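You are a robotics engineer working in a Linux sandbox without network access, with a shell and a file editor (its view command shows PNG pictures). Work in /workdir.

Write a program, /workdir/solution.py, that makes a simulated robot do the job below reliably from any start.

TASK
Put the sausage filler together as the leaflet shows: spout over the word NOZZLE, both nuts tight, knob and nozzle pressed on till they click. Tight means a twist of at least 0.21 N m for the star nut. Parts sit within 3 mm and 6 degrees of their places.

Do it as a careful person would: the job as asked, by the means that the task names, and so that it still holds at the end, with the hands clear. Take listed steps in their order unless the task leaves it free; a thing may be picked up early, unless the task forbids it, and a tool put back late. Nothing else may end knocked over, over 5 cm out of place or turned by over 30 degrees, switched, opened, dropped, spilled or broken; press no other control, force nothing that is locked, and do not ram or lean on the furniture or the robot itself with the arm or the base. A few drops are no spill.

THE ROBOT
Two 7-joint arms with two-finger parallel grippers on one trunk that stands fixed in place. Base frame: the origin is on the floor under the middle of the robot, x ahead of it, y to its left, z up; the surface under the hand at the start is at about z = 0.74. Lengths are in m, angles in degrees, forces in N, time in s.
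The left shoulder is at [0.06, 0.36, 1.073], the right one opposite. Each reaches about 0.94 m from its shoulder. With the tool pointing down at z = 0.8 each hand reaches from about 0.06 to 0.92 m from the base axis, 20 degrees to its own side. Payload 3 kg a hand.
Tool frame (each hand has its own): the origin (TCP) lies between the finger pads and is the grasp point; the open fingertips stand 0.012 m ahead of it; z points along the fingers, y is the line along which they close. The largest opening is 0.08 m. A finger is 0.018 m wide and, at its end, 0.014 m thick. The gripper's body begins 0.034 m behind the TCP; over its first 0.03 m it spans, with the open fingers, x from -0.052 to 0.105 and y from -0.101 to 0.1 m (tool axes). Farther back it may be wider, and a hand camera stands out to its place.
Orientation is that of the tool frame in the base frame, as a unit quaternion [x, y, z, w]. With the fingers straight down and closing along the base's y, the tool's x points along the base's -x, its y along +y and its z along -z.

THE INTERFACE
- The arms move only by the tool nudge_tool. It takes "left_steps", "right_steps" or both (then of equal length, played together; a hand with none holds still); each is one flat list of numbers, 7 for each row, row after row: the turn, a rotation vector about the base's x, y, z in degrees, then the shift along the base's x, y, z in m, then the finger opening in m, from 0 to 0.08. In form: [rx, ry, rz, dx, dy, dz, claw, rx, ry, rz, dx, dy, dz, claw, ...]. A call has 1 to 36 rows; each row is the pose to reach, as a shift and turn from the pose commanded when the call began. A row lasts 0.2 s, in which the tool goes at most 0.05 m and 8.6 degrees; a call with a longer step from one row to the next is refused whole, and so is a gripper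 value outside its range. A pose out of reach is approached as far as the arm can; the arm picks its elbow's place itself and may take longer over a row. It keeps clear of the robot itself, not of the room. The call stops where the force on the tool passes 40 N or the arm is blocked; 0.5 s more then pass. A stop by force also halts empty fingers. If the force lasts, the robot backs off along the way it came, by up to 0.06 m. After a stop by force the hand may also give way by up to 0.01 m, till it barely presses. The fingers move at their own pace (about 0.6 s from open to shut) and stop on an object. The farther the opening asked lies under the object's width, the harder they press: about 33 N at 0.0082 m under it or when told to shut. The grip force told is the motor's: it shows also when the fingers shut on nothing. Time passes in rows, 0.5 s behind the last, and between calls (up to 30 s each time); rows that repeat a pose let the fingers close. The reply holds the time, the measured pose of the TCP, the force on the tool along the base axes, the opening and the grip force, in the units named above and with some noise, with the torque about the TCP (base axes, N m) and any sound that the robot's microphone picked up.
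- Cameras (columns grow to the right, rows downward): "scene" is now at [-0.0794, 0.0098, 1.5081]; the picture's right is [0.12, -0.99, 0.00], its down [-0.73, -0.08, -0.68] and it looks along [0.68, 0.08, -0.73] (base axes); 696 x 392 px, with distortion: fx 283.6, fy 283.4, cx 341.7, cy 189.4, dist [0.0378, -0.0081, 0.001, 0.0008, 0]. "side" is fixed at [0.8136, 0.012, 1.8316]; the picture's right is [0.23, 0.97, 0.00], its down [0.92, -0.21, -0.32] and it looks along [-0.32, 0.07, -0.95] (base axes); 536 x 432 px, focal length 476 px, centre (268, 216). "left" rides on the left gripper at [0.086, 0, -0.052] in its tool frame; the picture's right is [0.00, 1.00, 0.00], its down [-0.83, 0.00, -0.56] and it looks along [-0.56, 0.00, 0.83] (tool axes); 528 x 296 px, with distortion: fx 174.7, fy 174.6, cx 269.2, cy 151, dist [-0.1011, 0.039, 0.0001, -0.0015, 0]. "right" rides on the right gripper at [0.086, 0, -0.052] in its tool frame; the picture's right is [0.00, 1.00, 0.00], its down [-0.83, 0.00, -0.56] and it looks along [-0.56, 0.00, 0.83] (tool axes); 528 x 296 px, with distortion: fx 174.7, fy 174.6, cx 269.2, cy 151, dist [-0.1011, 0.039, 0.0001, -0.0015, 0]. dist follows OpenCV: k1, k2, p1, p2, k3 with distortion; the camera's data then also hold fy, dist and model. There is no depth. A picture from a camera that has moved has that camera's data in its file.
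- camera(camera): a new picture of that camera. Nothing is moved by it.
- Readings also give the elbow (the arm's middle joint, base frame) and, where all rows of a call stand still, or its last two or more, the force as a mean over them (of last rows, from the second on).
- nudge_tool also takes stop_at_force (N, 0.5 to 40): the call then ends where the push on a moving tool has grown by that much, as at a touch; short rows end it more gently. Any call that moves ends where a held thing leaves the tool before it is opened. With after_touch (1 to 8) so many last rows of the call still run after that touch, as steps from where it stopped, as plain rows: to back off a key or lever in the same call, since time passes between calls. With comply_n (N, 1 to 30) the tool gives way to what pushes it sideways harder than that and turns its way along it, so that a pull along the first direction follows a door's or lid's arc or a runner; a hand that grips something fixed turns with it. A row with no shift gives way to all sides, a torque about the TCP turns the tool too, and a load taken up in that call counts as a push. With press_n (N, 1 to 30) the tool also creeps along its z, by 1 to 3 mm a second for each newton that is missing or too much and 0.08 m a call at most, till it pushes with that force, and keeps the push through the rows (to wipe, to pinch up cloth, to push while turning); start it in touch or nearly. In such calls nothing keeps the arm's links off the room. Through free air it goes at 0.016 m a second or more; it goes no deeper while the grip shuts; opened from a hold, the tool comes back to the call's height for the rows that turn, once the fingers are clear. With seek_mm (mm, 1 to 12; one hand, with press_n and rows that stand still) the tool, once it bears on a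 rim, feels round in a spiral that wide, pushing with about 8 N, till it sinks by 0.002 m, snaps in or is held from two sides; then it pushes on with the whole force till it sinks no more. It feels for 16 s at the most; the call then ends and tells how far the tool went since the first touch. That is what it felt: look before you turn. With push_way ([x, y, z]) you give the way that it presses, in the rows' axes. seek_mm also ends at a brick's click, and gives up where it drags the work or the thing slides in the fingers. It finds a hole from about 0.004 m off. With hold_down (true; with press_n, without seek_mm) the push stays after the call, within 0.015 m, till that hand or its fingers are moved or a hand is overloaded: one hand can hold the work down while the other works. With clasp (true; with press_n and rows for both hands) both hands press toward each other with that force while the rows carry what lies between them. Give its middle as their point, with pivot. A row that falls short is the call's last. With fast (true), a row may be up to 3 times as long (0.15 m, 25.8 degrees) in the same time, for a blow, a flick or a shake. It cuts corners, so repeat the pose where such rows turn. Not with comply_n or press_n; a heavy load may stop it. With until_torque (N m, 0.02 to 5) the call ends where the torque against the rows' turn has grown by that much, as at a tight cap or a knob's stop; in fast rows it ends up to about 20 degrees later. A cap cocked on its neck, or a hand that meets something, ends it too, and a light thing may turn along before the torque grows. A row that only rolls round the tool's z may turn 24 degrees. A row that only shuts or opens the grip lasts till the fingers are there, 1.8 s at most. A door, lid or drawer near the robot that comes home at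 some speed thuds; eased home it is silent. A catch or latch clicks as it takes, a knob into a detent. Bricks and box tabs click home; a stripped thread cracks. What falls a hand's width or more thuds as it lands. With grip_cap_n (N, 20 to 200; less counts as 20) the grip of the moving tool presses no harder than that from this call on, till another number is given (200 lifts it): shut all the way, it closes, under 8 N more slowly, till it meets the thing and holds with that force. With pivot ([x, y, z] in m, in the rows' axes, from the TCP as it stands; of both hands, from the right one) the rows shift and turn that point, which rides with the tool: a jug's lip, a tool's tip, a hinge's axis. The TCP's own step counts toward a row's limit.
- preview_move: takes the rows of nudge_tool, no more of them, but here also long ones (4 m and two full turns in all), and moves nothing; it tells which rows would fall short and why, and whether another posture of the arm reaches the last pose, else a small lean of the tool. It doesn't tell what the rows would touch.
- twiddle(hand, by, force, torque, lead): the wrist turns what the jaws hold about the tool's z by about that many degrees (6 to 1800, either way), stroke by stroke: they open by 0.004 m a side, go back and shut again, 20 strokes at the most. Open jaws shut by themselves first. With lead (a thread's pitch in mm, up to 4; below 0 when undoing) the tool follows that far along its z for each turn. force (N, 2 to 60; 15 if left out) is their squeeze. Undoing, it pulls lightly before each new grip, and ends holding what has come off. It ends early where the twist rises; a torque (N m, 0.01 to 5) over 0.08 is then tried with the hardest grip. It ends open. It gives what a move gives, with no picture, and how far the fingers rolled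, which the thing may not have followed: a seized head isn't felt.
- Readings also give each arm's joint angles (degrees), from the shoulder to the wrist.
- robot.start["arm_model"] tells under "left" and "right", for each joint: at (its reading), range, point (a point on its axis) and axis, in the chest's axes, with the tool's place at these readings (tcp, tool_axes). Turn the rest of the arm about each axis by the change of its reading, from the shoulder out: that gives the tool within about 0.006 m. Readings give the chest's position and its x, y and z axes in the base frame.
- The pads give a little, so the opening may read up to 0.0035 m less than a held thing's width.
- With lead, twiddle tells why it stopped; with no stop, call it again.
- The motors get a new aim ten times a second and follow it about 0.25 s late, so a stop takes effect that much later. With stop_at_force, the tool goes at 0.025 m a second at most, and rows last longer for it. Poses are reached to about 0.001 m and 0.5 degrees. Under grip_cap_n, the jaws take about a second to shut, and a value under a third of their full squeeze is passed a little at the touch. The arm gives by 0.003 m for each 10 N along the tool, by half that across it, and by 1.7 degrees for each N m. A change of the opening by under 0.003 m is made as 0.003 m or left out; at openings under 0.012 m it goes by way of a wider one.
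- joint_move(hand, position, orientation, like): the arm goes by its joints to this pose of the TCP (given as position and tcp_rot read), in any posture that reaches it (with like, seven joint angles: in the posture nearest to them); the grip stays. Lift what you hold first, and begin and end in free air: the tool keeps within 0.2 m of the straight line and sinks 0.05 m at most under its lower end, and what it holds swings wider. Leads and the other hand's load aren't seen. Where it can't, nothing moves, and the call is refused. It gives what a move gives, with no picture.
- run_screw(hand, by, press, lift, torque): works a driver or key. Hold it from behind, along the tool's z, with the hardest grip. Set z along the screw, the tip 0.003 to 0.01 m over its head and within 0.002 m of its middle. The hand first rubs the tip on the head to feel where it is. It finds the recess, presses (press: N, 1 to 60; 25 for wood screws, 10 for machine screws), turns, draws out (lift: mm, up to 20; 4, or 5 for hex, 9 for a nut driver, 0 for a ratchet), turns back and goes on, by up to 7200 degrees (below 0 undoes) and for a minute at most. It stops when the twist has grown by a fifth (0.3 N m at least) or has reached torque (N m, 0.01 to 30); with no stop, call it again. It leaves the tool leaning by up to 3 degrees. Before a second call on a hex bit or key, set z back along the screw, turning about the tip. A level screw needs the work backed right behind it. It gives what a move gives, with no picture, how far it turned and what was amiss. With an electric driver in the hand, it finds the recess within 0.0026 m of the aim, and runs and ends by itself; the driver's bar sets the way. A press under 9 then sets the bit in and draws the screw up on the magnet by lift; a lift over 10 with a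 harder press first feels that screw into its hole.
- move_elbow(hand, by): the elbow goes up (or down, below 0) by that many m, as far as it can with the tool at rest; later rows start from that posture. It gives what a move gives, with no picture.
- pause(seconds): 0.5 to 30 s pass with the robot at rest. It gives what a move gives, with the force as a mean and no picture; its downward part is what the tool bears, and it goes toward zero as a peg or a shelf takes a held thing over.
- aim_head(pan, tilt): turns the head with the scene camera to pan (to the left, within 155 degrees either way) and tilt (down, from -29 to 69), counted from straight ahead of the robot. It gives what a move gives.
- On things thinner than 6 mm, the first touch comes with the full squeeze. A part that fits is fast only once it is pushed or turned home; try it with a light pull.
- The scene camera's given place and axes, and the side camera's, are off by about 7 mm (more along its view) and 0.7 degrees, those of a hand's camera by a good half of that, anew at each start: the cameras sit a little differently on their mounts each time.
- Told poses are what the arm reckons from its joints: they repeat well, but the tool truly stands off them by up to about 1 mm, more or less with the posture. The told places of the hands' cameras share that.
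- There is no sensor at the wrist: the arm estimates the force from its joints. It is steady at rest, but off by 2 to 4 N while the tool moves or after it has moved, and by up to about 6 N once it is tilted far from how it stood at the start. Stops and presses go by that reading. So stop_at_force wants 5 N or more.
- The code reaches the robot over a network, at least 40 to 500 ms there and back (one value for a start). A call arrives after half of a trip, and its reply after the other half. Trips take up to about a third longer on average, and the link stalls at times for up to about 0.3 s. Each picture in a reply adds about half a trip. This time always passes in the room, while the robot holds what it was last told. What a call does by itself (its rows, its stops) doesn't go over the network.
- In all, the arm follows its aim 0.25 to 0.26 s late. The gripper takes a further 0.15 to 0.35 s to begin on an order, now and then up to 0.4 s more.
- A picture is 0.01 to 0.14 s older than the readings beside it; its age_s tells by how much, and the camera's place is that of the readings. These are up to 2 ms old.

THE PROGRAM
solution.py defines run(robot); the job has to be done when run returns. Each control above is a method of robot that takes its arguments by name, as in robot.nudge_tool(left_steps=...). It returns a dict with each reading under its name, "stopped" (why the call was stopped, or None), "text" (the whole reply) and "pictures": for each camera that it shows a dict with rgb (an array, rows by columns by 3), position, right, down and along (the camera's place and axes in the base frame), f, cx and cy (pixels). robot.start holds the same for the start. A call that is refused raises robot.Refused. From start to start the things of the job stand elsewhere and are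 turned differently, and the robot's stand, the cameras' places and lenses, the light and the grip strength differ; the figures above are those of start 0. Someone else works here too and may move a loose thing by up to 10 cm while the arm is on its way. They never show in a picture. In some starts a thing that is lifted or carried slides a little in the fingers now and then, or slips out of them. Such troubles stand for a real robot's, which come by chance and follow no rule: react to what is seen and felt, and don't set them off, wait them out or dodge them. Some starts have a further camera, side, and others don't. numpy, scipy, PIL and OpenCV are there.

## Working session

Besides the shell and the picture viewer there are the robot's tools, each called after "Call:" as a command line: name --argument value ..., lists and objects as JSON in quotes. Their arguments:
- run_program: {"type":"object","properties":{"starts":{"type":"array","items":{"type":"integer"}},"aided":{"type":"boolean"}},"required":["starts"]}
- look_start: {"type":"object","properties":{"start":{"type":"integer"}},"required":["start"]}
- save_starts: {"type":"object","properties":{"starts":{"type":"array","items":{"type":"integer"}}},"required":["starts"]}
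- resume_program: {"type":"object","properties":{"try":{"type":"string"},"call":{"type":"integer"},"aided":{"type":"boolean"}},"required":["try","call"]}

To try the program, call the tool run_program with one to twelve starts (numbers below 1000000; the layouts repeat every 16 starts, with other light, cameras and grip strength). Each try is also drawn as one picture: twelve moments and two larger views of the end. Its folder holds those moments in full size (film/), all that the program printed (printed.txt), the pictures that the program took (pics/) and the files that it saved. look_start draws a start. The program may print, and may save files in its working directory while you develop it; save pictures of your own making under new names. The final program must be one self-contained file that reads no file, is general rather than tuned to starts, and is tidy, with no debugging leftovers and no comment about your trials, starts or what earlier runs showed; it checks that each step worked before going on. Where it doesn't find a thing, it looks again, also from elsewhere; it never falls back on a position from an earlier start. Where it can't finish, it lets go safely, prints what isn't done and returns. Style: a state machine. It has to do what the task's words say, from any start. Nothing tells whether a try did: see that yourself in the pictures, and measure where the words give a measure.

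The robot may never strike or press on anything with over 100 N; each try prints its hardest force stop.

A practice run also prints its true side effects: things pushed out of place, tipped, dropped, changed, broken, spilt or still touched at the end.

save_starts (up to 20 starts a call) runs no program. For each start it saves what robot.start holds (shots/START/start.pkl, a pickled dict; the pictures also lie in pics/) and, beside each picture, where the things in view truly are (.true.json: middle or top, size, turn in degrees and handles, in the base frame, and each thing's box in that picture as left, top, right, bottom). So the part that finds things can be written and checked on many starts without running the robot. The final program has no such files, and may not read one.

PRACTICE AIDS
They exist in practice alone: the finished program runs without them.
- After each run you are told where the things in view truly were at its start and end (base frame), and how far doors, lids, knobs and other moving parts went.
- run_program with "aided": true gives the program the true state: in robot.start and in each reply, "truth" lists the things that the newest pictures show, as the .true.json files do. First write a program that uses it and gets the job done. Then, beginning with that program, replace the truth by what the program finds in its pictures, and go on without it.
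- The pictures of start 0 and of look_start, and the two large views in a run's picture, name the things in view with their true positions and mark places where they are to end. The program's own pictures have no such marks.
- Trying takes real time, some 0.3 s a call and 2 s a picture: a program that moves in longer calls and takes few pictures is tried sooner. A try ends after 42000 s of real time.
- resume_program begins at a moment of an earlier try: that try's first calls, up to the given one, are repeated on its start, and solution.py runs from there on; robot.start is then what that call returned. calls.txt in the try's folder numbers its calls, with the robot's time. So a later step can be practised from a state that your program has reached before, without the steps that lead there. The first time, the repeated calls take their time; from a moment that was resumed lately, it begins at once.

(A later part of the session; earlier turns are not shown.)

View /workdir/tmp/b.png

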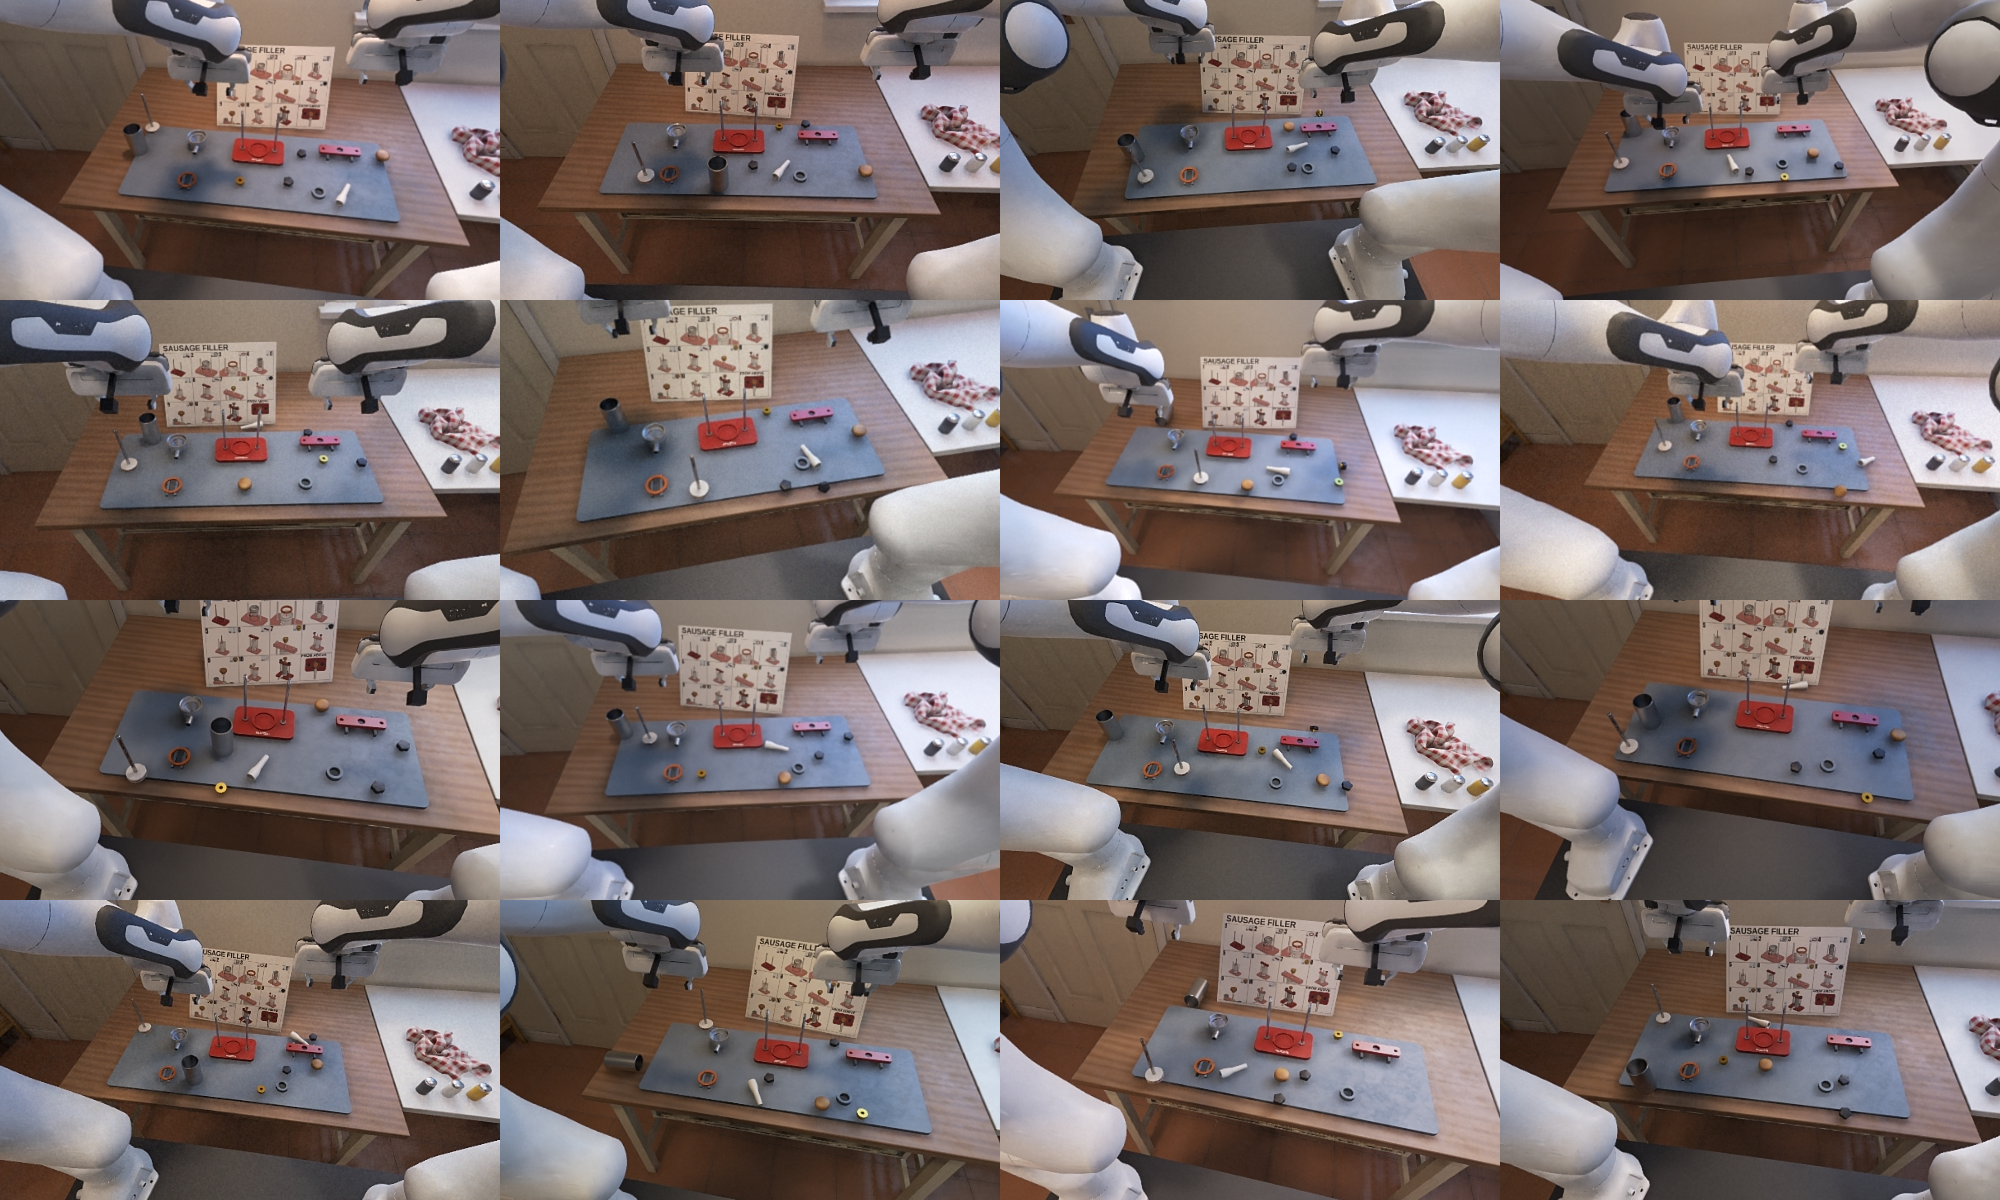

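```bash
cd /workdir; cat > base.py <<'E'
import numpy as np, cv2, math, pickle
from scipy.spatial.transform import Rotation as Rot
np.set_printoptions(precision=4, suppress=True, linewidth=160)
DOWN = np.diag([-1.0, 1.0, -1.0])
def rx(d): return Rot.from_euler('x', d, degrees=True).as_matrix()
def ry(d): return Rot.from_euler('y', d, degrees=True).as_matrix()
def rz(d): return Rot.from_euler('z', d, degrees=True).as_matrix()
CAMP = np.array([0.086, 0, -0.052]); CAMA = np.array([-0.5624, 0, 0.8269])
class Arm:
    def __init__(s, robot, side):
        s.robot, s.side = robot, side
        s.read(robot.start); s.cp, s.cR, s.cw = s.p.copy(), s.R.copy(), s.w
    def read(s, r):
        s.r = r
        s.p = np.array(r[s.side+'_position']); s.R = Rot.from_quat(r[s.side+'_tcp_rot']).as_matrix()
        s.w = r[s.side+'_width']; s.F = np.array(r[s.side+'_contact_force']); s.M=np.array(r[s.side+'_moment'])
    def go(s, p=None, R=None, w=None, step=0.04, turn=8, hold=0, **kw):
        p = s.cp if p is None else np.array(p, float); R = s.cR if R is None else R
        w = s.cw if w is None else w
        rv = Rot.from_matrix(R @ s.cR.T).as_rotvec(degrees=True); d = p - s.cp
        n = max(1, math.ceil(np.linalg.norm(d)/step), math.ceil(np.linalg.norm(rv)/turn))
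        if n+hold > 36:
            s.go(s.cp+d/2, Rot.from_rotvec(rv/2, degrees=True).as_matrix()@s.cR, w, step, turn, **kw)
            if s.r['stopped']: return s.r
            return s.go(p, R, w, step, turn, hold, **kw)
        rows = []
        for k in list(range(1, n+1))+[n]*hold: rows += list(rv*k/n)+list(d*k/n)+[w]
        r = s.robot.nudge_tool(**{s.side+'_steps': [float(x) for x in rows]}, **kw)
        s.read(r); s.cw = w
        if r['stopped'] or kw.get('press_n') or kw.get('comply_n'): s.cp, s.cR = s.p.copy(), s.R.copy()
        else: s.cp, s.cR = p.copy(), R.copy()
        return r
    def look(s, target, R, dist):
        p = np.array(target) - R@CAMA*dist - R@CAMP
        return s.go(p, R, hold=1)
    def snap(s): return s.robot.camera(camera=s.side)
E
cat base.py > solution.py; cat >> solution.py <<'E'
def run(robot):
    L, R = Arm(robot,'left'), Arm(robot,'right')
    r=R.go([0.45,-0.45,1.1]); print(r['text']); print({k:v for k,v in r.items() if k not in('text','pictures')}, list(r['pictures']))
    # leaflet
    Rl = ry(-30)@DOWN
    L.go([0.55,0.1,1.1],Rl)
    for y in (0.10,-0.10):
        L.go([0.745,y,1.0],Rl,hold=1); r=L.snap(); print(L.p, L.cp)
    print(r['text'])
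    for y in (-0.12,0.0,0.12):
        L.go([0.765,y,0.91],Rl,hold=1) if False else None
    L.go([0.6,0.2,1.1],DOWN)
    L.look([0.599,0.25,0.78],DOWN,0.17); L.snap()
    L.go([0.5,0.25,0.9],DOWN)
    L.look([0.445,0.25,0.765],DOWN,0.14); L.snap()
    L.look([0.455,0.078,0.765],DOWN,0.14); L.snap()
    R.look([0.62,-0.25,0.77],DOWN,0.17); R.snap()
    R.look([0.614,-0.391,0.77],DOWN,0.16); R.snap()
    R.look([0.445,-0.22,0.76],DOWN,0.15); R.snap()
    R.look([0.471,-0.1,0.76],DOWN,0.15); R.snap()
    robot.camera(camera='scene'); robot.camera(camera='side')
E
```

```text
(no output)
```

Call:
run_program --starts '[0]' --aided true

```text
start 0: the program ran to its end; ended at 31 s after 24 calls; force stops 1, the hardest at 40 N; side effects: none; picture: runs/002_start0/film.png
truly, at the start (base frame, m): outlet head middle [0.599, 0.25, 0.775], turned -90.0 degrees; sealing ring middle [0.445, 0.25, 0.762], turned -90.0 degrees; filler barrel middle [0.562, 0.452, 0.804], turned 8.0 degrees; plunger middle [0.673, 0.441, 0.835], turned -85.0 degrees; cross bar middle [0.62, -0.25, 0.772], turned -90.0 degrees; guide bush middle [0.455, 0.078, 0.762], turned 57.0 degrees; star nut middle [0.598, -0.121, 0.763], turned -30.0 degrees; star nut middle [0.471, -0.075, 0.763], turned -2.0 degrees; plunger knob middle [0.614, -0.391, 0.767], turned 55.0 degrees; filling nozzle middle [0.445, -0.245, 0.763], turned -27.0 degrees; filler stand middle [0.595, 0.03, 0.846], turned -90.0 degrees; grey chopping board middle [0.535, 0.03, 0.753], turned -90.0 degrees; leaflet middle [0.839, -0.001, 0.873], turned -87.0 degrees
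truly, at the end (base frame, m): outlet head middle [0.599, 0.25, 0.775], turned -90.0 degrees; sealing ring middle [0.445, 0.25, 0.762], turned -90.0 degrees; filler barrel middle [0.562, 0.452, 0.804], turned 8.0 degrees; plunger middle [0.673, 0.441, 0.835], turned -85.0 degrees; cross bar middle [0.62, -0.25, 0.772], turned -90.0 degrees; guide bush middle [0.455, 0.078, 0.762], turned 57.0 degrees; star nut middle [0.598, -0.121, 0.763], turned -30.0 degrees; star nut middle [0.471, -0.075, 0.763], turned -2.0 degrees; plunger knob middle [0.614, -0.391, 0.767], turned 55.0 degrees; filling nozzle middle [0.445, -0.245, 0.763], turned -27.0 degrees; grey chopping board middle [0.535, 0.03, 0.753], turned -90.0 degrees; filler stand middle [0.595, 0.03, 0.846], turned -90.0 degrees; birch plywood board middle [0.592, 0.03, 0.518], turned -90.0 degrees; leaflet middle [0.839, -0.001, 0.873], turned -87.0 degrees
[-0.0151, -0.3649, 1.3909], "right joints allow a turn about the tool's z of": [190.0, -250.0], 'chest position': [0.0, 0.0001, 1.0731], 'chest axes': [[1.0, -0.0001, -0.0001], [0.0001, 1.0, -0.0001], [0.0001, 0.0001, 1.0]], 'head pan, tilt': [6.6, 47.1], 'truth': [{'name': 'outlet head', 'centre': [0.599, 0.25, 0.775], 'size': [0.069, 0.047, 0.09], 'yaw': -90.0, 'tilt': 90, 'foot_top_z': [0.752, 0.799]}, {'name': 'sealing ring', 'centre': [0.445, 0.25, 0.762], 'size': [0.06, 0.06, 0.005], 'yaw': -90.0, 'tilt': 0, 'foot_top_z': [0.76, 0.765]}, {'name': 'filler barrel', 'centre': [0.562, 0.452, 0.804], 'size': [0.06, 0.06, 0.105], 'yaw': 8.0, 'tilt': 0, 'foot_top_z': [0.752, 0.857]}, {'name': 'plunger', 'centre': [0.673, 0.441, 0.835], 'size': [0.052, 0.052, 0.167], 'yaw': -85.0, 'tilt': 0, 'foot_top_z': [0.752, 0.919]}, {'name': 'cross bar', 'centre': [0.62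, -0.25, 0.772], 'size': [0.14, 0.036, 0.012], 'yaw': -90.0, 'tilt': 0, 'foot_top_z': [0.766, 0.778]}, {'name': 'guide bush', 'centre': [0.455, 0.078, 0.762], 'size': [0.028, 0.028, 0.02], 'yaw': 57.0, 'tilt': 0, 'foot_top_z': [0.752, 0.772]}, {'name': 'star nut', 'centre': [0.598, -0.121, 0.763], 'size': [0.032, 0.03, 0.022], 'yaw': -30.0, 'tilt': 0, 'foot_top_z': [0.752, 0.773]}, {'name': 'star nut', 'centre': [0.471, -0.075, 0.763], 'size': [0.032, 0.03, 0.022], 'yaw': -2.0, 'tilt': 0, 'foot_top_z': [0.752, 0.773]}, {'name': 'plunger knob', 'centre': [0.614, -0.391, 0.767], 'size': [0.044, 0.044, 0.03], 'yaw': 55.0, 'tilt': 0, 'foot_top_z': [0.752, 0.782]}, {'name': 'filling nozzle', 'centre': [0.445, -0.245, 0.763], 'size': [0.026, 0.026, 0.085], 'yaw': -27.0, 'tilt': 95, 'foot_top_z': [0.746, 0.78]}, {'name': 'filler stand', 'centre': [0.595, 0.03, 0.846], 'size': [0.18, 0.11, 0.188], 'yaw': -90.0, 'tilt': 0, 'foot_top_z': [0.752, 0.94]}, {'name': 'grey chopping board', 'centre': [0.535, 0.03, 0.753], 'size': [0.86, 0.32, 0.026], 'yaw': -90.0, 'tilt': 0, 'foot_top_z': [0.74, 0.766]}, {'name': 'pepper pot', 'centre': [0.505, -0.655, 0.773], 'size': [0.038, 0.038, 0.066], 'yaw': -90.0, 'tilt': 0, 'foot_top_z': [0.74, 0.806]}, {'name': 'leaflet', 'centre': [0.839, -0.001, 0.873], 'size': [0.42, 0.193, 0.265], 'yaw': -87.0, 'tilt': 0, 'foot_top_z': [0.74, 1.005]}, {'name': 'salt pot', 'centre': [0.505, -0.735, 0.773], 'size': [0.038, 0.038, 0.066], 'yaw': -90.0, 'tilt': 0, 'foot_top_z': [0.74, 0.806]}]} []
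[0.7449 0.0996 0.9996] [0.745 0.1   1.   ]
[ 0.7448 -0.0993  1.0006] [ 0.745 -0.1    1.   ]
taken
```

```bash
cd /workdir/runs/002_start0; ls . pics film; cut -c1-400 printed.txt | head -24; cut -c1-250 calls.txt
```

```text
.:
calls.txt
film
film.png
pics
printed.txt
solution.py

film:
00_0s.png
01_5s.png
02_5s.png
03_11s.png
04_18s.png
05_18s.png
06_23s.png
07_23s.png
08_30s.png
09_30s.png
10_30s.png
11_31s.png

pics:
000_left.json
000_left.png
000_right.json
000_right.png
000_scene.json
000_scene.png
000_side.json
000_side.png
005_left.json
005_left.png
007_left.json
007_left.png
011_left.json
011_left.png
015_left.json
015_left.png
017_left.json
017_left.png
020_right.json
020_right.png
022_right.json
022_right.png
024_right.json
024_right.png
027_right.json
027_right.png
028_scene.json
028_scene.png
029_side.json
029_side.png
time: 1.8
left_position: [0.5277, 0.161, 1.0594]
left_tcp_rot: [0.0, 1.0, 0.0, -0.001]
left_contact_force: [0.9, -0.3, -0.4]
left_moment: [0.1, 0.1, 0.03]
left_width: 0.0799
left_finger_force: 0.0
left_joint angles: [18.2, -5.9, 4.7, 127.3, 0.6, 58.7, 22.6]
left_elbow: [0.105, 0.3381, 1.3961]
right_position: [0.4495, -0.4505, 1.0999]
right_tcp_rot: [-0.001, 1.0, 0.001, 0.001]
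right_contact_force: [0.6, -0.8, 0.2]
right_moment: [0.15, 0.1, -0.01]
right_width: 0.0799
right_finger_force: 0.2
right_joint angles: [-4.6, -27.6, -7.7, 141.9, -3.8, 65.5, -10.0]
right_elbow: [-0.0151, -0.3649, 1.3909]
right joints allow a turn about the tool's z of: [190.0, -250.0]
chest position: [0.0, 0.0001, 1.0731]
chest axes: [[1.0, -0.0001, -0.0001], [0.0001, 1.0, -0.0001], [0.0001, 0.0001, 1.0]]
head pan, tilt: [6.6, 47.1]
{'stopped': None, 'time': 1.8, 'left_position': [0.5277, 0.161, 1.0594], 'left_tcp_rot': [0.0, 1.0, 0.0, -0.001], 'left_contact_force': [0.9, -0.3, -0.4], 'left_moment': [0.1, 0.1, 0.03], 'left_width': 0.0799, 'left_finger_force': 0.0, 'left_joint angles': [18.2, -5.9, 4.7, 127.3, 0.6, 58.7, 22.6], 'left_elbow': [0.105, 0.3381, 1.3961], 'right_position': [0.4495, -0.4505, 1.0999], 'right_tcp_rot':
[0.7449 0.0996 0.9996] [0.745 0.1   1.   ]
[ 0.7448 -0.0993  1.0006] [ 0.745 -0.1    1.   ]
1 1.8 s nudge_tool
2 3.4 s nudge_tool
3 5.5 s nudge_tool
4 5.8 s camera
5 8.6 s nudge_tool
6 8.8 s camera
7 11.5 s nudge_tool
8 13.7 s nudge_tool
9 14.0 s camera
10 16.2 s nudge_tool
11 17.7 s nudge_tool
12 18.0 s camera
13 20.1 s nudge_tool
14 20.3 s camera
15 23.1 s nudge_tool
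16 23.3 s camera
17 25.2 s nudge_tool
18 25.4 s camera
19 27.7 s nudge_tool
20 27.9 s camera
21 29.7 s nudge_tool
22 30.0 s camera
23 30.3 s camera
24 30.6 s camera
```

```bash
cd /workdir; cat > mont.py <<'E'
import sys,cv2,numpy as np
# mont.py out scale cols files...   (hand pictures are turned by 180 deg)
out,s,c=sys.argv[1],float(sys.argv[2]),int(sys.argv[3])
ims=[]
for f in sys.argv[4:]:
    crop=None
    if ':' in f: f,cr=f.split(':'); crop=list(map(int,cr.split(',')))
    im=cv2.imread(f)
    if crop: im=im[crop[1]:crop[3],crop[0]:crop[2]]
    if 'left' in f or 'right' in f: im=im[::-1,::-1]
    im=cv2.resize(im,None,fx=s,fy=s,interpolation=cv2.INTER_CUBIC if s>1 else cv2.INTER_AREA)
    cv2.putText(im,f.split('/')[-1][:-4],(3,14),0,0.45,(0,255,255),1)
    ims.append(im)
h=max(i.shape[0] for i in ims); w=max(i.shape[1] for i in ims)
ims=[cv2.copyMakeBorder(i,0,h-i.shape[0],0,w-i.shape[1],0) for i in ims]
while len(ims)%c: ims.append(np.zeros_like(ims[0]))
cv2.imwrite(out,np.vstack([np.hstack(ims[i:i+c]) for i in range(0,len(ims),c)]))
E
P=runs/002_start0/pics; python3 mont.py tmp/a.png 2 1 $P/005_left.png $P/007_left.png; python3 mont.py tmp/b.png 1.5 2 $P/011_left.png $P/015_left.png $P/017_left.png $P/020_right.png $P/022_right.png $P/024_right.png
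```

```text
(no output)
```

View /workdir/tmp/a.png

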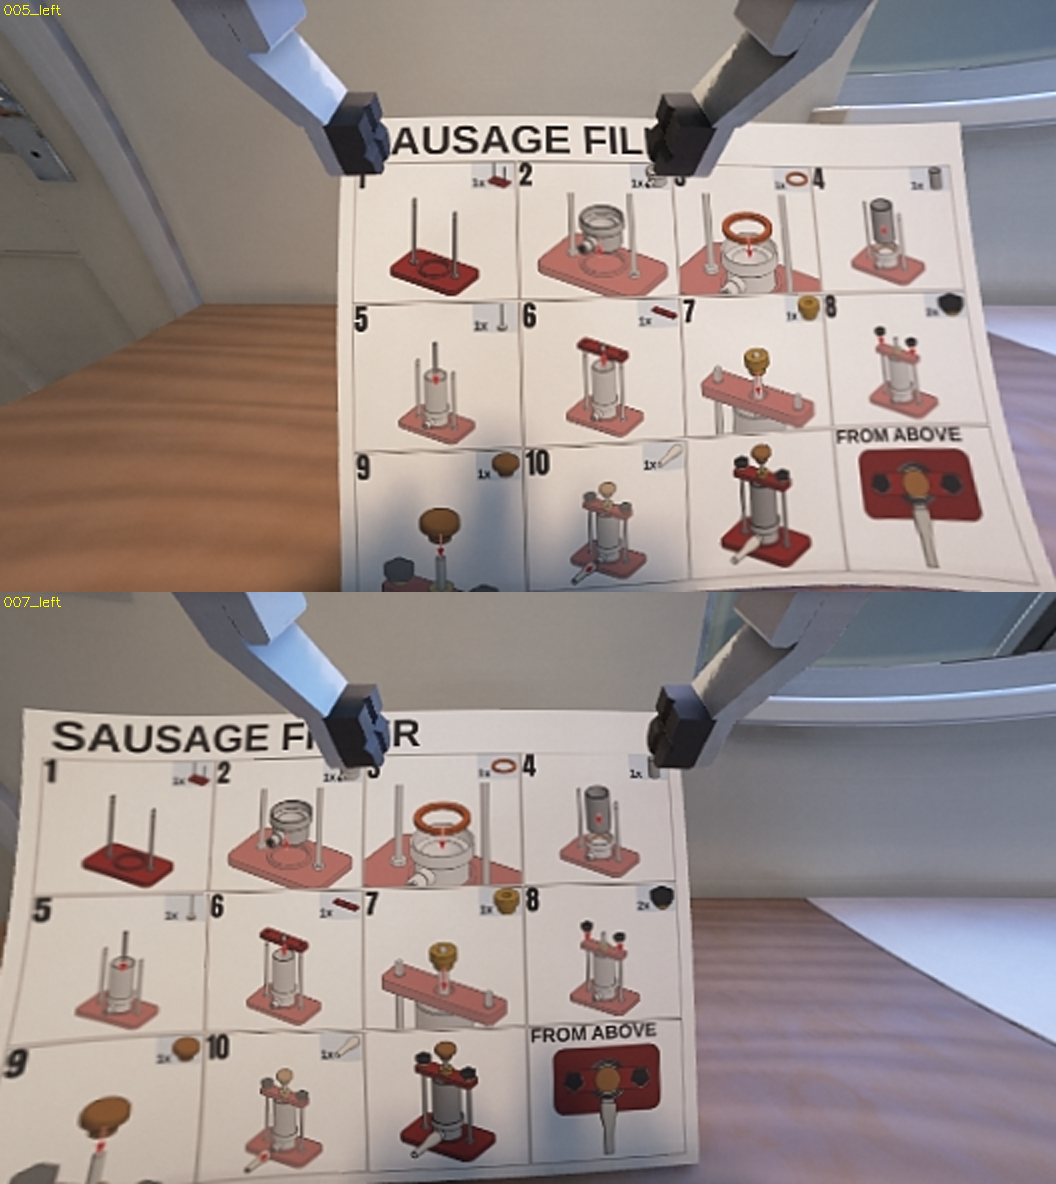

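View /workdir/tmp/b.png

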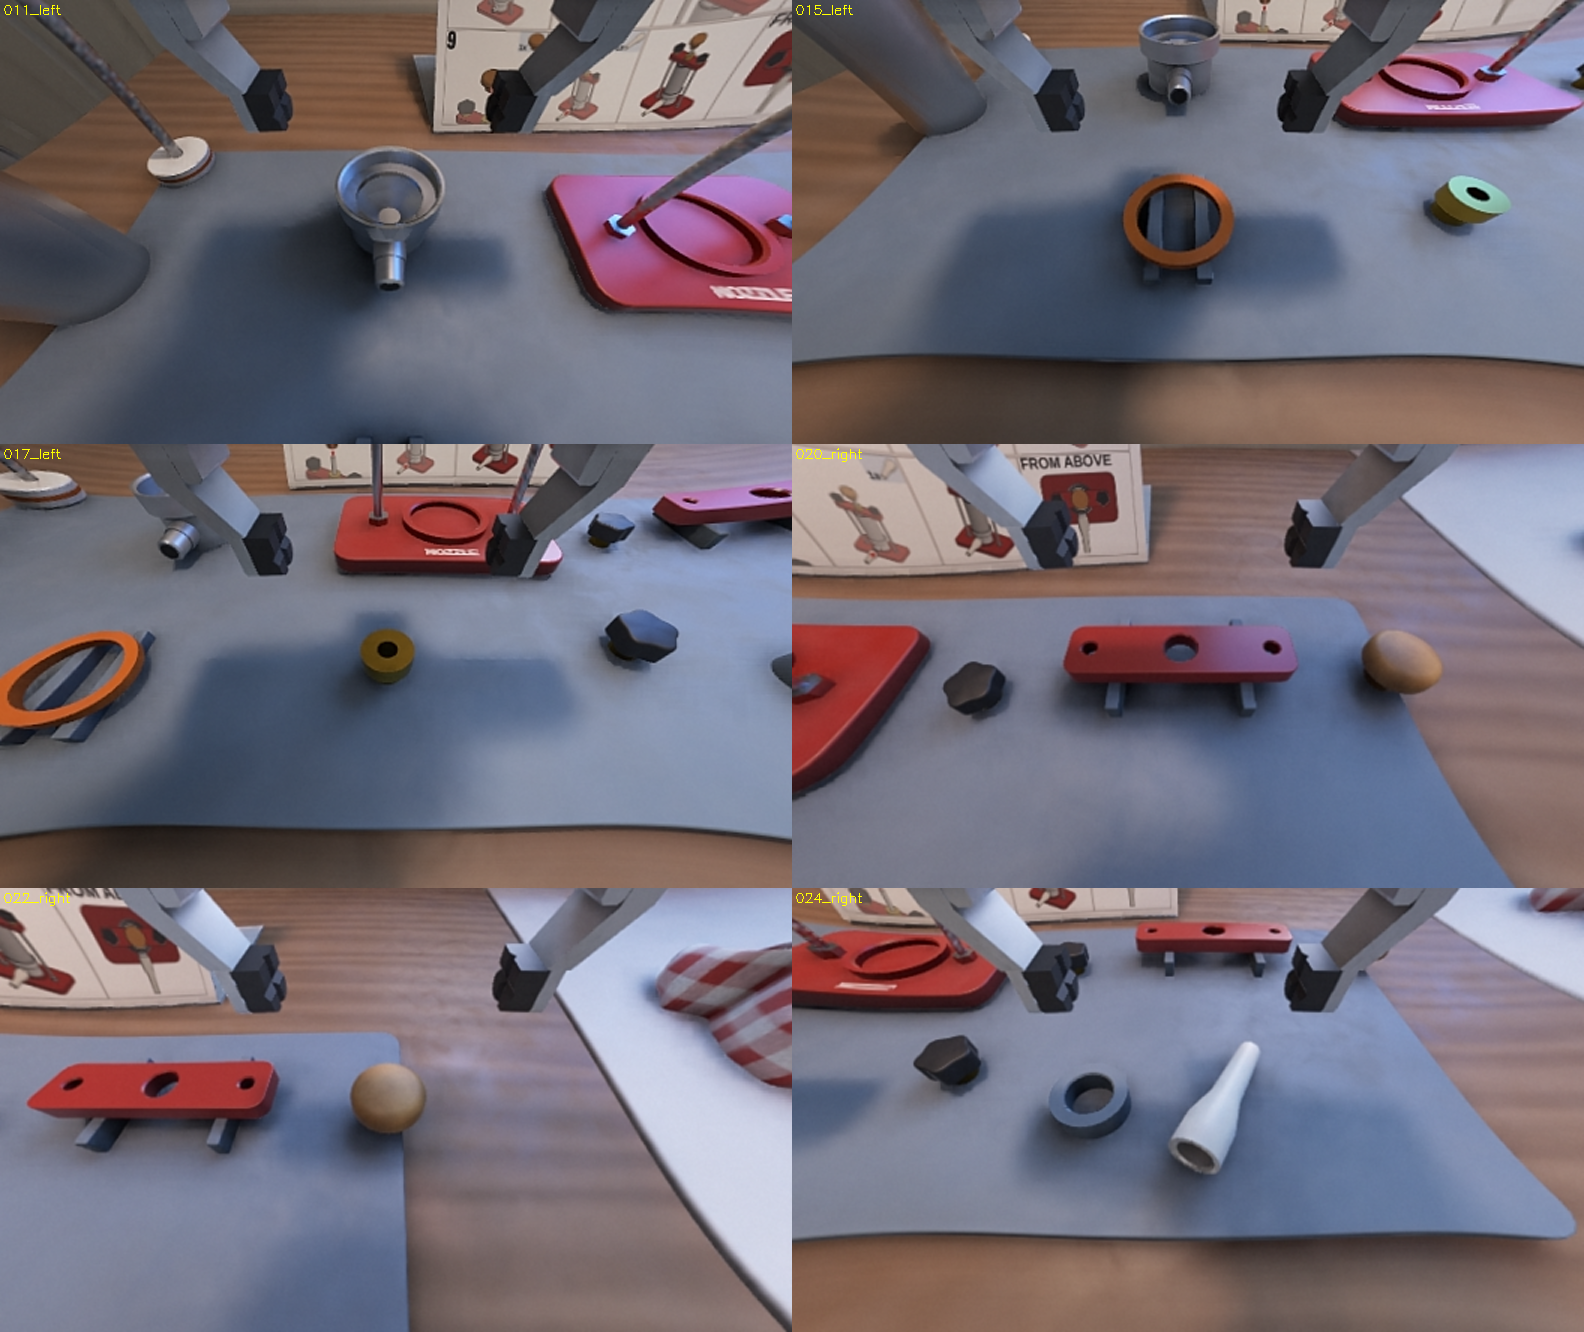

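View /workdir/runs/002_start0/film.png

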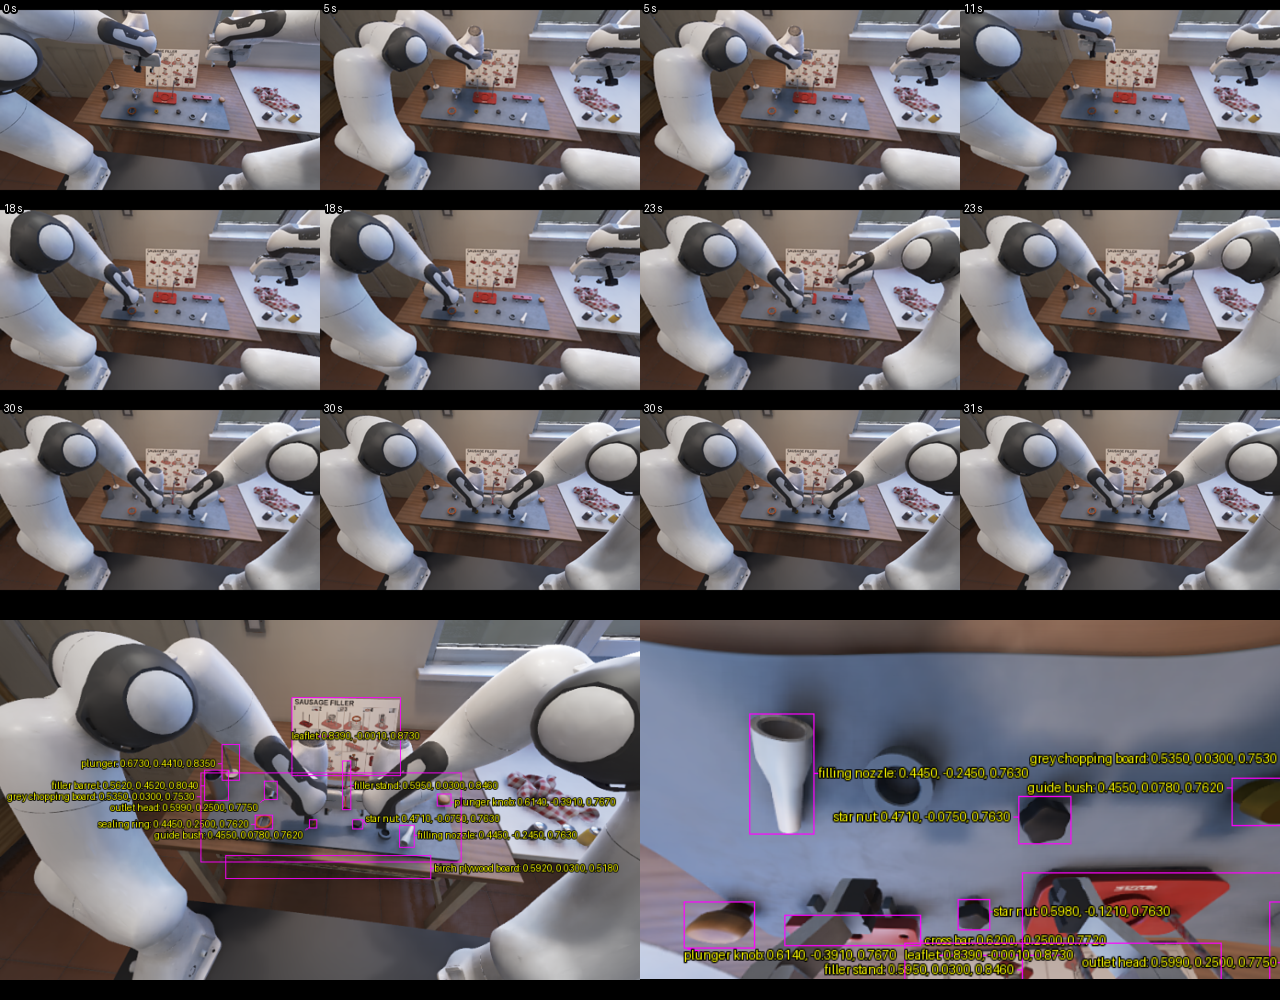

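```bash
cd /workdir; sed -i "s/        s.read(r); s.cw = w/        s.read(r); s.cw = w\n        if r['stopped']: print('  STOP', s.side, r['time'], r['stopped'], s.p, s.F)/" base.py
cat base.py > solution.py; cat >> solution.py <<'E'
LOG=[]
def run(robot):
    L, R = Arm(robot,'left'), Arm(robot,'right')
    def snap(A,tag):
        r=A.snap(); LOG.append((tag,A.side,r['pictures'][A.side],{k:v for k,v in A.r.items() if k not in('text','pictures')},{k:v for k,v in r.items() if k not in('text','pictures')}))
        print(tag, A.p, A.cp, list(r))
    R.go([0.42,-0.45,1.1])
    S=np.array([0.595,0.03,0.78])
    L.go([0.55,0.1,1.08])
    for yaw,tilt,d in [(0,0,0.36),(0,25,0.3),(-60,10,0.33),(-120,10,0.33),(-60,25,0.3),(0,-15,0.36),(60,10,0.33)]:
        Rr=rz(yaw)@ry(tilt)@DOWN
        L.go(R=Rr,p=L.cp) ; L.look(S,Rr,d); snap(L,'cal')
    L.go([0.45,0.4,1.1],DOWN)
    R.go([0.55,-0.05,1.08])
    for yaw,tilt,d in [(0,0,0.36),(0,25,0.3),(60,10,0.33),(120,10,0.33),(60,25,0.3),(0,-15,0.36),(-60,10,0.33)]:
        Rr=rz(yaw)@ry(tilt)@DOWN
        R.go(R=Rr,p=R.cp) ; R.look(S,Rr,d); snap(R,'cal')
    # gripper views: left camera looks level along -y at right hand
    R.go([0.5,-0.13,1.0],DOWN)
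    Rl=rz(-90)@ry(-56)@DOWN
    L.go([0.5,0.25,1.12],Rl)
    L.look([0.5,-0.13,1.06],Rl,0.27)
    for yaw in (0,90,180,-90):
        R.go(R=rz(yaw/2 if yaw==180 else 0)@DOWN); R.go(R=rz(yaw*0.99)@DOWN,hold=1); L.go(hold=0); snap(L,'grip')
    R.go(R=DOWN)
    L.go([0.5,0.3,1.12],Rl)
    R.go([0.5,-0.1,1.1],rx(90)@DOWN)
    L.look([0.5,-0.1,1.1],Rl,0.24); snap(L,'grip')
    for w in (0.04,0.0):
        R.go(w=w,hold=3); snap(R,'fing'); L.go(); snap(L,'grip')
    pickle.dump(LOG,open('log.pkl','wb'))
E
```

```text
(no output)
```

Call:
run_program --starts '[0]'

```text
start 0: the program ran to its end; ended at 122 s after 78 calls; force stops 0; side effects: none; picture: runs/003_start0/film.png
truly, at the start (base frame, m): outlet head middle [0.599, 0.25, 0.775], turned -90.0 degrees; sealing ring middle [0.445, 0.25, 0.762], turned -90.0 degrees; filler barrel middle [0.562, 0.452, 0.804], turned 8.0 degrees; plunger middle [0.673, 0.441, 0.835], turned -85.0 degrees; cross bar middle [0.62, -0.25, 0.772], turned -90.0 degrees; guide bush middle [0.455, 0.078, 0.762], turned 57.0 degrees; star nut middle [0.598, -0.121, 0.763], turned -30.0 degrees; star nut middle [0.471, -0.075, 0.763], turned -2.0 degrees; plunger knob middle [0.614, -0.391, 0.767], turned 55.0 degrees; filling nozzle middle [0.445, -0.245, 0.763], turned -27.0 degrees; filler stand middle [0.595, 0.03, 0.846], turned -90.0 degrees; grey chopping board middle [0.535, 0.03, 0.753], turned -90.0 degrees; leaflet middle [0.839, -0.001, 0.873], turned -87.0 degrees
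truly, at the end (base frame, m): outlet head middle [0.599, 0.25, 0.775], turned -90.0 degrees; sealing ring middle [0.445, 0.25, 0.762], turned -90.0 degrees; filler barrel middle [0.562, 0.452, 0.804], turned 8.0 degrees; plunger middle [0.673, 0.441, 0.835], turned -85.0 degrees; cross bar middle [0.62, -0.25, 0.772], turned -90.0 degrees; guide bush middle [0.455, 0.078, 0.762], turned 57.0 degrees; star nut middle [0.598, -0.121, 0.763], turned -30.0 degrees; star nut middle [0.471, -0.075, 0.763], turned -2.0 degrees; plunger knob middle [0.614, -0.391, 0.767], turned 55.0 degrees; filling nozzle middle [0.445, -0.245, 0.763], turned -27.0 degrees; filler stand middle [0.595, 0.03, 0.846], turned -90.0 degrees; grey chopping board middle [0.535, 0.03, 0.753], turned -90.0 degrees; leaflet middle [0.839, -0.001, 0.873], turned -87.0 degrees
cal [0.478  0.0297 1.0254] [0.4785 0.03   1.0257] ['stopped', 'text', 'taken', 'pictures']
cal [0.6029 0.0301 0.9921] [0.6029 0.03   0.9927] ['stopped', 'text', 'taken', 'pictures']
cal [0.5649 0.0818 1.015 ] [0.5651 0.0817 1.0148] ['stopped', 'text', 'taken', 'pictures']
cal [0.6248 0.0817 1.0147] [0.6249 0.0817 1.0148] ['stopped', 'text', 'taken', 'pictures']
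cal [0.5985 0.0228 0.9924] [0.5989 0.0232 0.9927] ['stopped', 'text', 'taken', 'pictures']
cal [0.4185 0.0306 0.987 ] [0.4189 0.03   0.9872] ['stopped', 'text', 'taken', 'pictures']
cal [ 0.5656 -0.0219  1.0145] [ 0.5651 -0.0217  1.0148] ['stopped', 'text', 'taken', 'pictures']
cal [0.4783 0.0296 1.0257] [0.4785 0.03   1.0257] ['stopped', 'text', 'taken', 'pictures']
cal [0.6021 0.0297 0.9925] [0.6029 0.03   0.9927] ['stopped', 'text', 'taken', 'pictures']
cal [ 0.5644 -0.0222  1.0149] [ 0.5651 -0.0217  1.0148] ['stopped', 'text', 'taken', 'pictures']
cal [ 0.6248 -0.0217  1.0149] [ 0.6249 -0.0217  1.0148] ['stopped', 'text', 'taken', 'pictures']
cal [0.5987 0.0371 0.9928] [0.5989 0.0368 0.9927] ['stopped', 'text', 'taken', 'pictures']
cal [0.4183 0.0296 0.9872] [0.4189 0.03   0.9872] ['stopped', 'text', 'taken', 'pictures']
cal [0.565  0.0815 1.0145] [0.5651 0.0817 1.0148] ['stopped', 'text', 'taken', 'pictures']
grip [0.5001 0.0484 1.1008] [0.5    0.0488 1.1012] ['stopped', 'text', 'taken', 'pictures']
grip [0.5001 0.0483 1.1008] [0.5    0.0488 1.1012] ['stopped', 'text', 'taken', 'pictures']
grip [0.5001 0.0483 1.1008] [0.5    0.0488 1.1012] ['stopped', 'text', 'taken', 'pictures']
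grip [0.5001 0.0483 1.1008] [0.5    0.0488 1.1012] ['stopped', 'text', 'taken', 'pictures']
grip [0.4998 0.0484 1.1412] [0.5    0.0488 1.1413] ['stopped', 'text', 'taken', 'pictures']
fing [ 0.5    -0.0999  1.1003] [ 0.5 -0.1  1.1] ['stopped', 'text', 'taken', 'pictures']
grip [0.4998 0.0484 1.1411] [0.5    0.0488 1.1413] ['stopped', 'text', 'taken', 'pictures']
fing [ 0.5    -0.0999  1.1003] [ 0.5 -0.1  1.1] ['stopped', 'text', 'taken', 'pictures']
grip [0.4998 0.0484 1.1411] [0.5    0.0488 1.1413] ['stopped', 'text', 'taken', 'pictures']
```

```bash
cd /workdir; ls runs/003_start0; python3 - <<'E'
import pickle,cv2,numpy as np
LOG=pickle.load(open('runs/003_start0/log.pkl','rb'))
g=[l for l in LOG if l[0]=='grip']
ims=[cv2.resize(l[2]['rgb'][::-1,::-1,::-1][:, 110:420],None,fx=1.7,fy=1.7,interpolation=cv2.INTER_CUBIC) for l in g[:6]]
cv2.imwrite('tmp/a.png',np.vstack([np.hstack(ims[:3]),np.hstack(ims[3:6])]))
print(LOG[0][4]); print({k:v for k,v in LOG[0][2].items() if k!='rgb'}); print(LOG[0][3])
E
```

```text
calls.txt
film
film.png
log.pkl
pics
printed.txt
solution.py
{'stopped': None, 'taken': ''}
{'position': array([0.3928, 0.0299, 1.0777]), 'right': array([-2.0e-04,  1.0e+00, -1.2e-03]), 'down': array([8.272e-01, 8.000e-04, 5.620e-01]), 'along': array([ 5.620e-01, -8.000e-04, -8.272e-01]), 'f': 174.7, 'cx': 269.2, 'cy': 151.0, 'fy': 174.6, 'dist': array([-1.011e-01,  3.900e-02,  1.000e-04, -1.500e-03,  0.000e+00]), 'model': 'radial', 'age_s': 0.123}
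{'stopped': None, 'time': 5.4, 'left_position': [0.478, 0.0297, 1.0254], 'left_tcp_rot': [0.0, 1.0, 0.001, -0.001], 'left_contact_force': [0.6, -1.2, -0.9], 'left_moment': [0.04, 0.01, -0.01], 'left_width': 0.0799, 'left_finger_force': 0.1, 'left_joint angles': [25.5, 0.4, 12.9, 125.1, -0.1, 54.5, 38.4], 'left_elbow': [0.1271, 0.308, 1.388], 'right_position': [0.4196, -0.45, 1.1003], 'right_tcp_rot': [0.0, 1.0, 0.0, 0.0], 'right_contact_force': [-0.1, -1.5, 0.8], 'right_moment': [0.15, -0.01, 0.05], 'right_width': 0.0799, 'right_finger_force': 0.1, 'right_joint angles': [-5.0, -33.3, -8.0, 146.2, -4.8, 66.9, -9.9], 'right_elbow': [-0.0461, -0.3619, 1.3819], "left joints allow a turn about the tool's z of": [240.0, -80.0], 'chest position': [-0.0001, -0.0001, 1.0731], 'chest axes': [[1.0, 0.0, 0.0], [0.0, 1.0, 0.0], [0.0, 0.0, 1.0]], 'head pan, tilt': [6.6, 47.1]}
```

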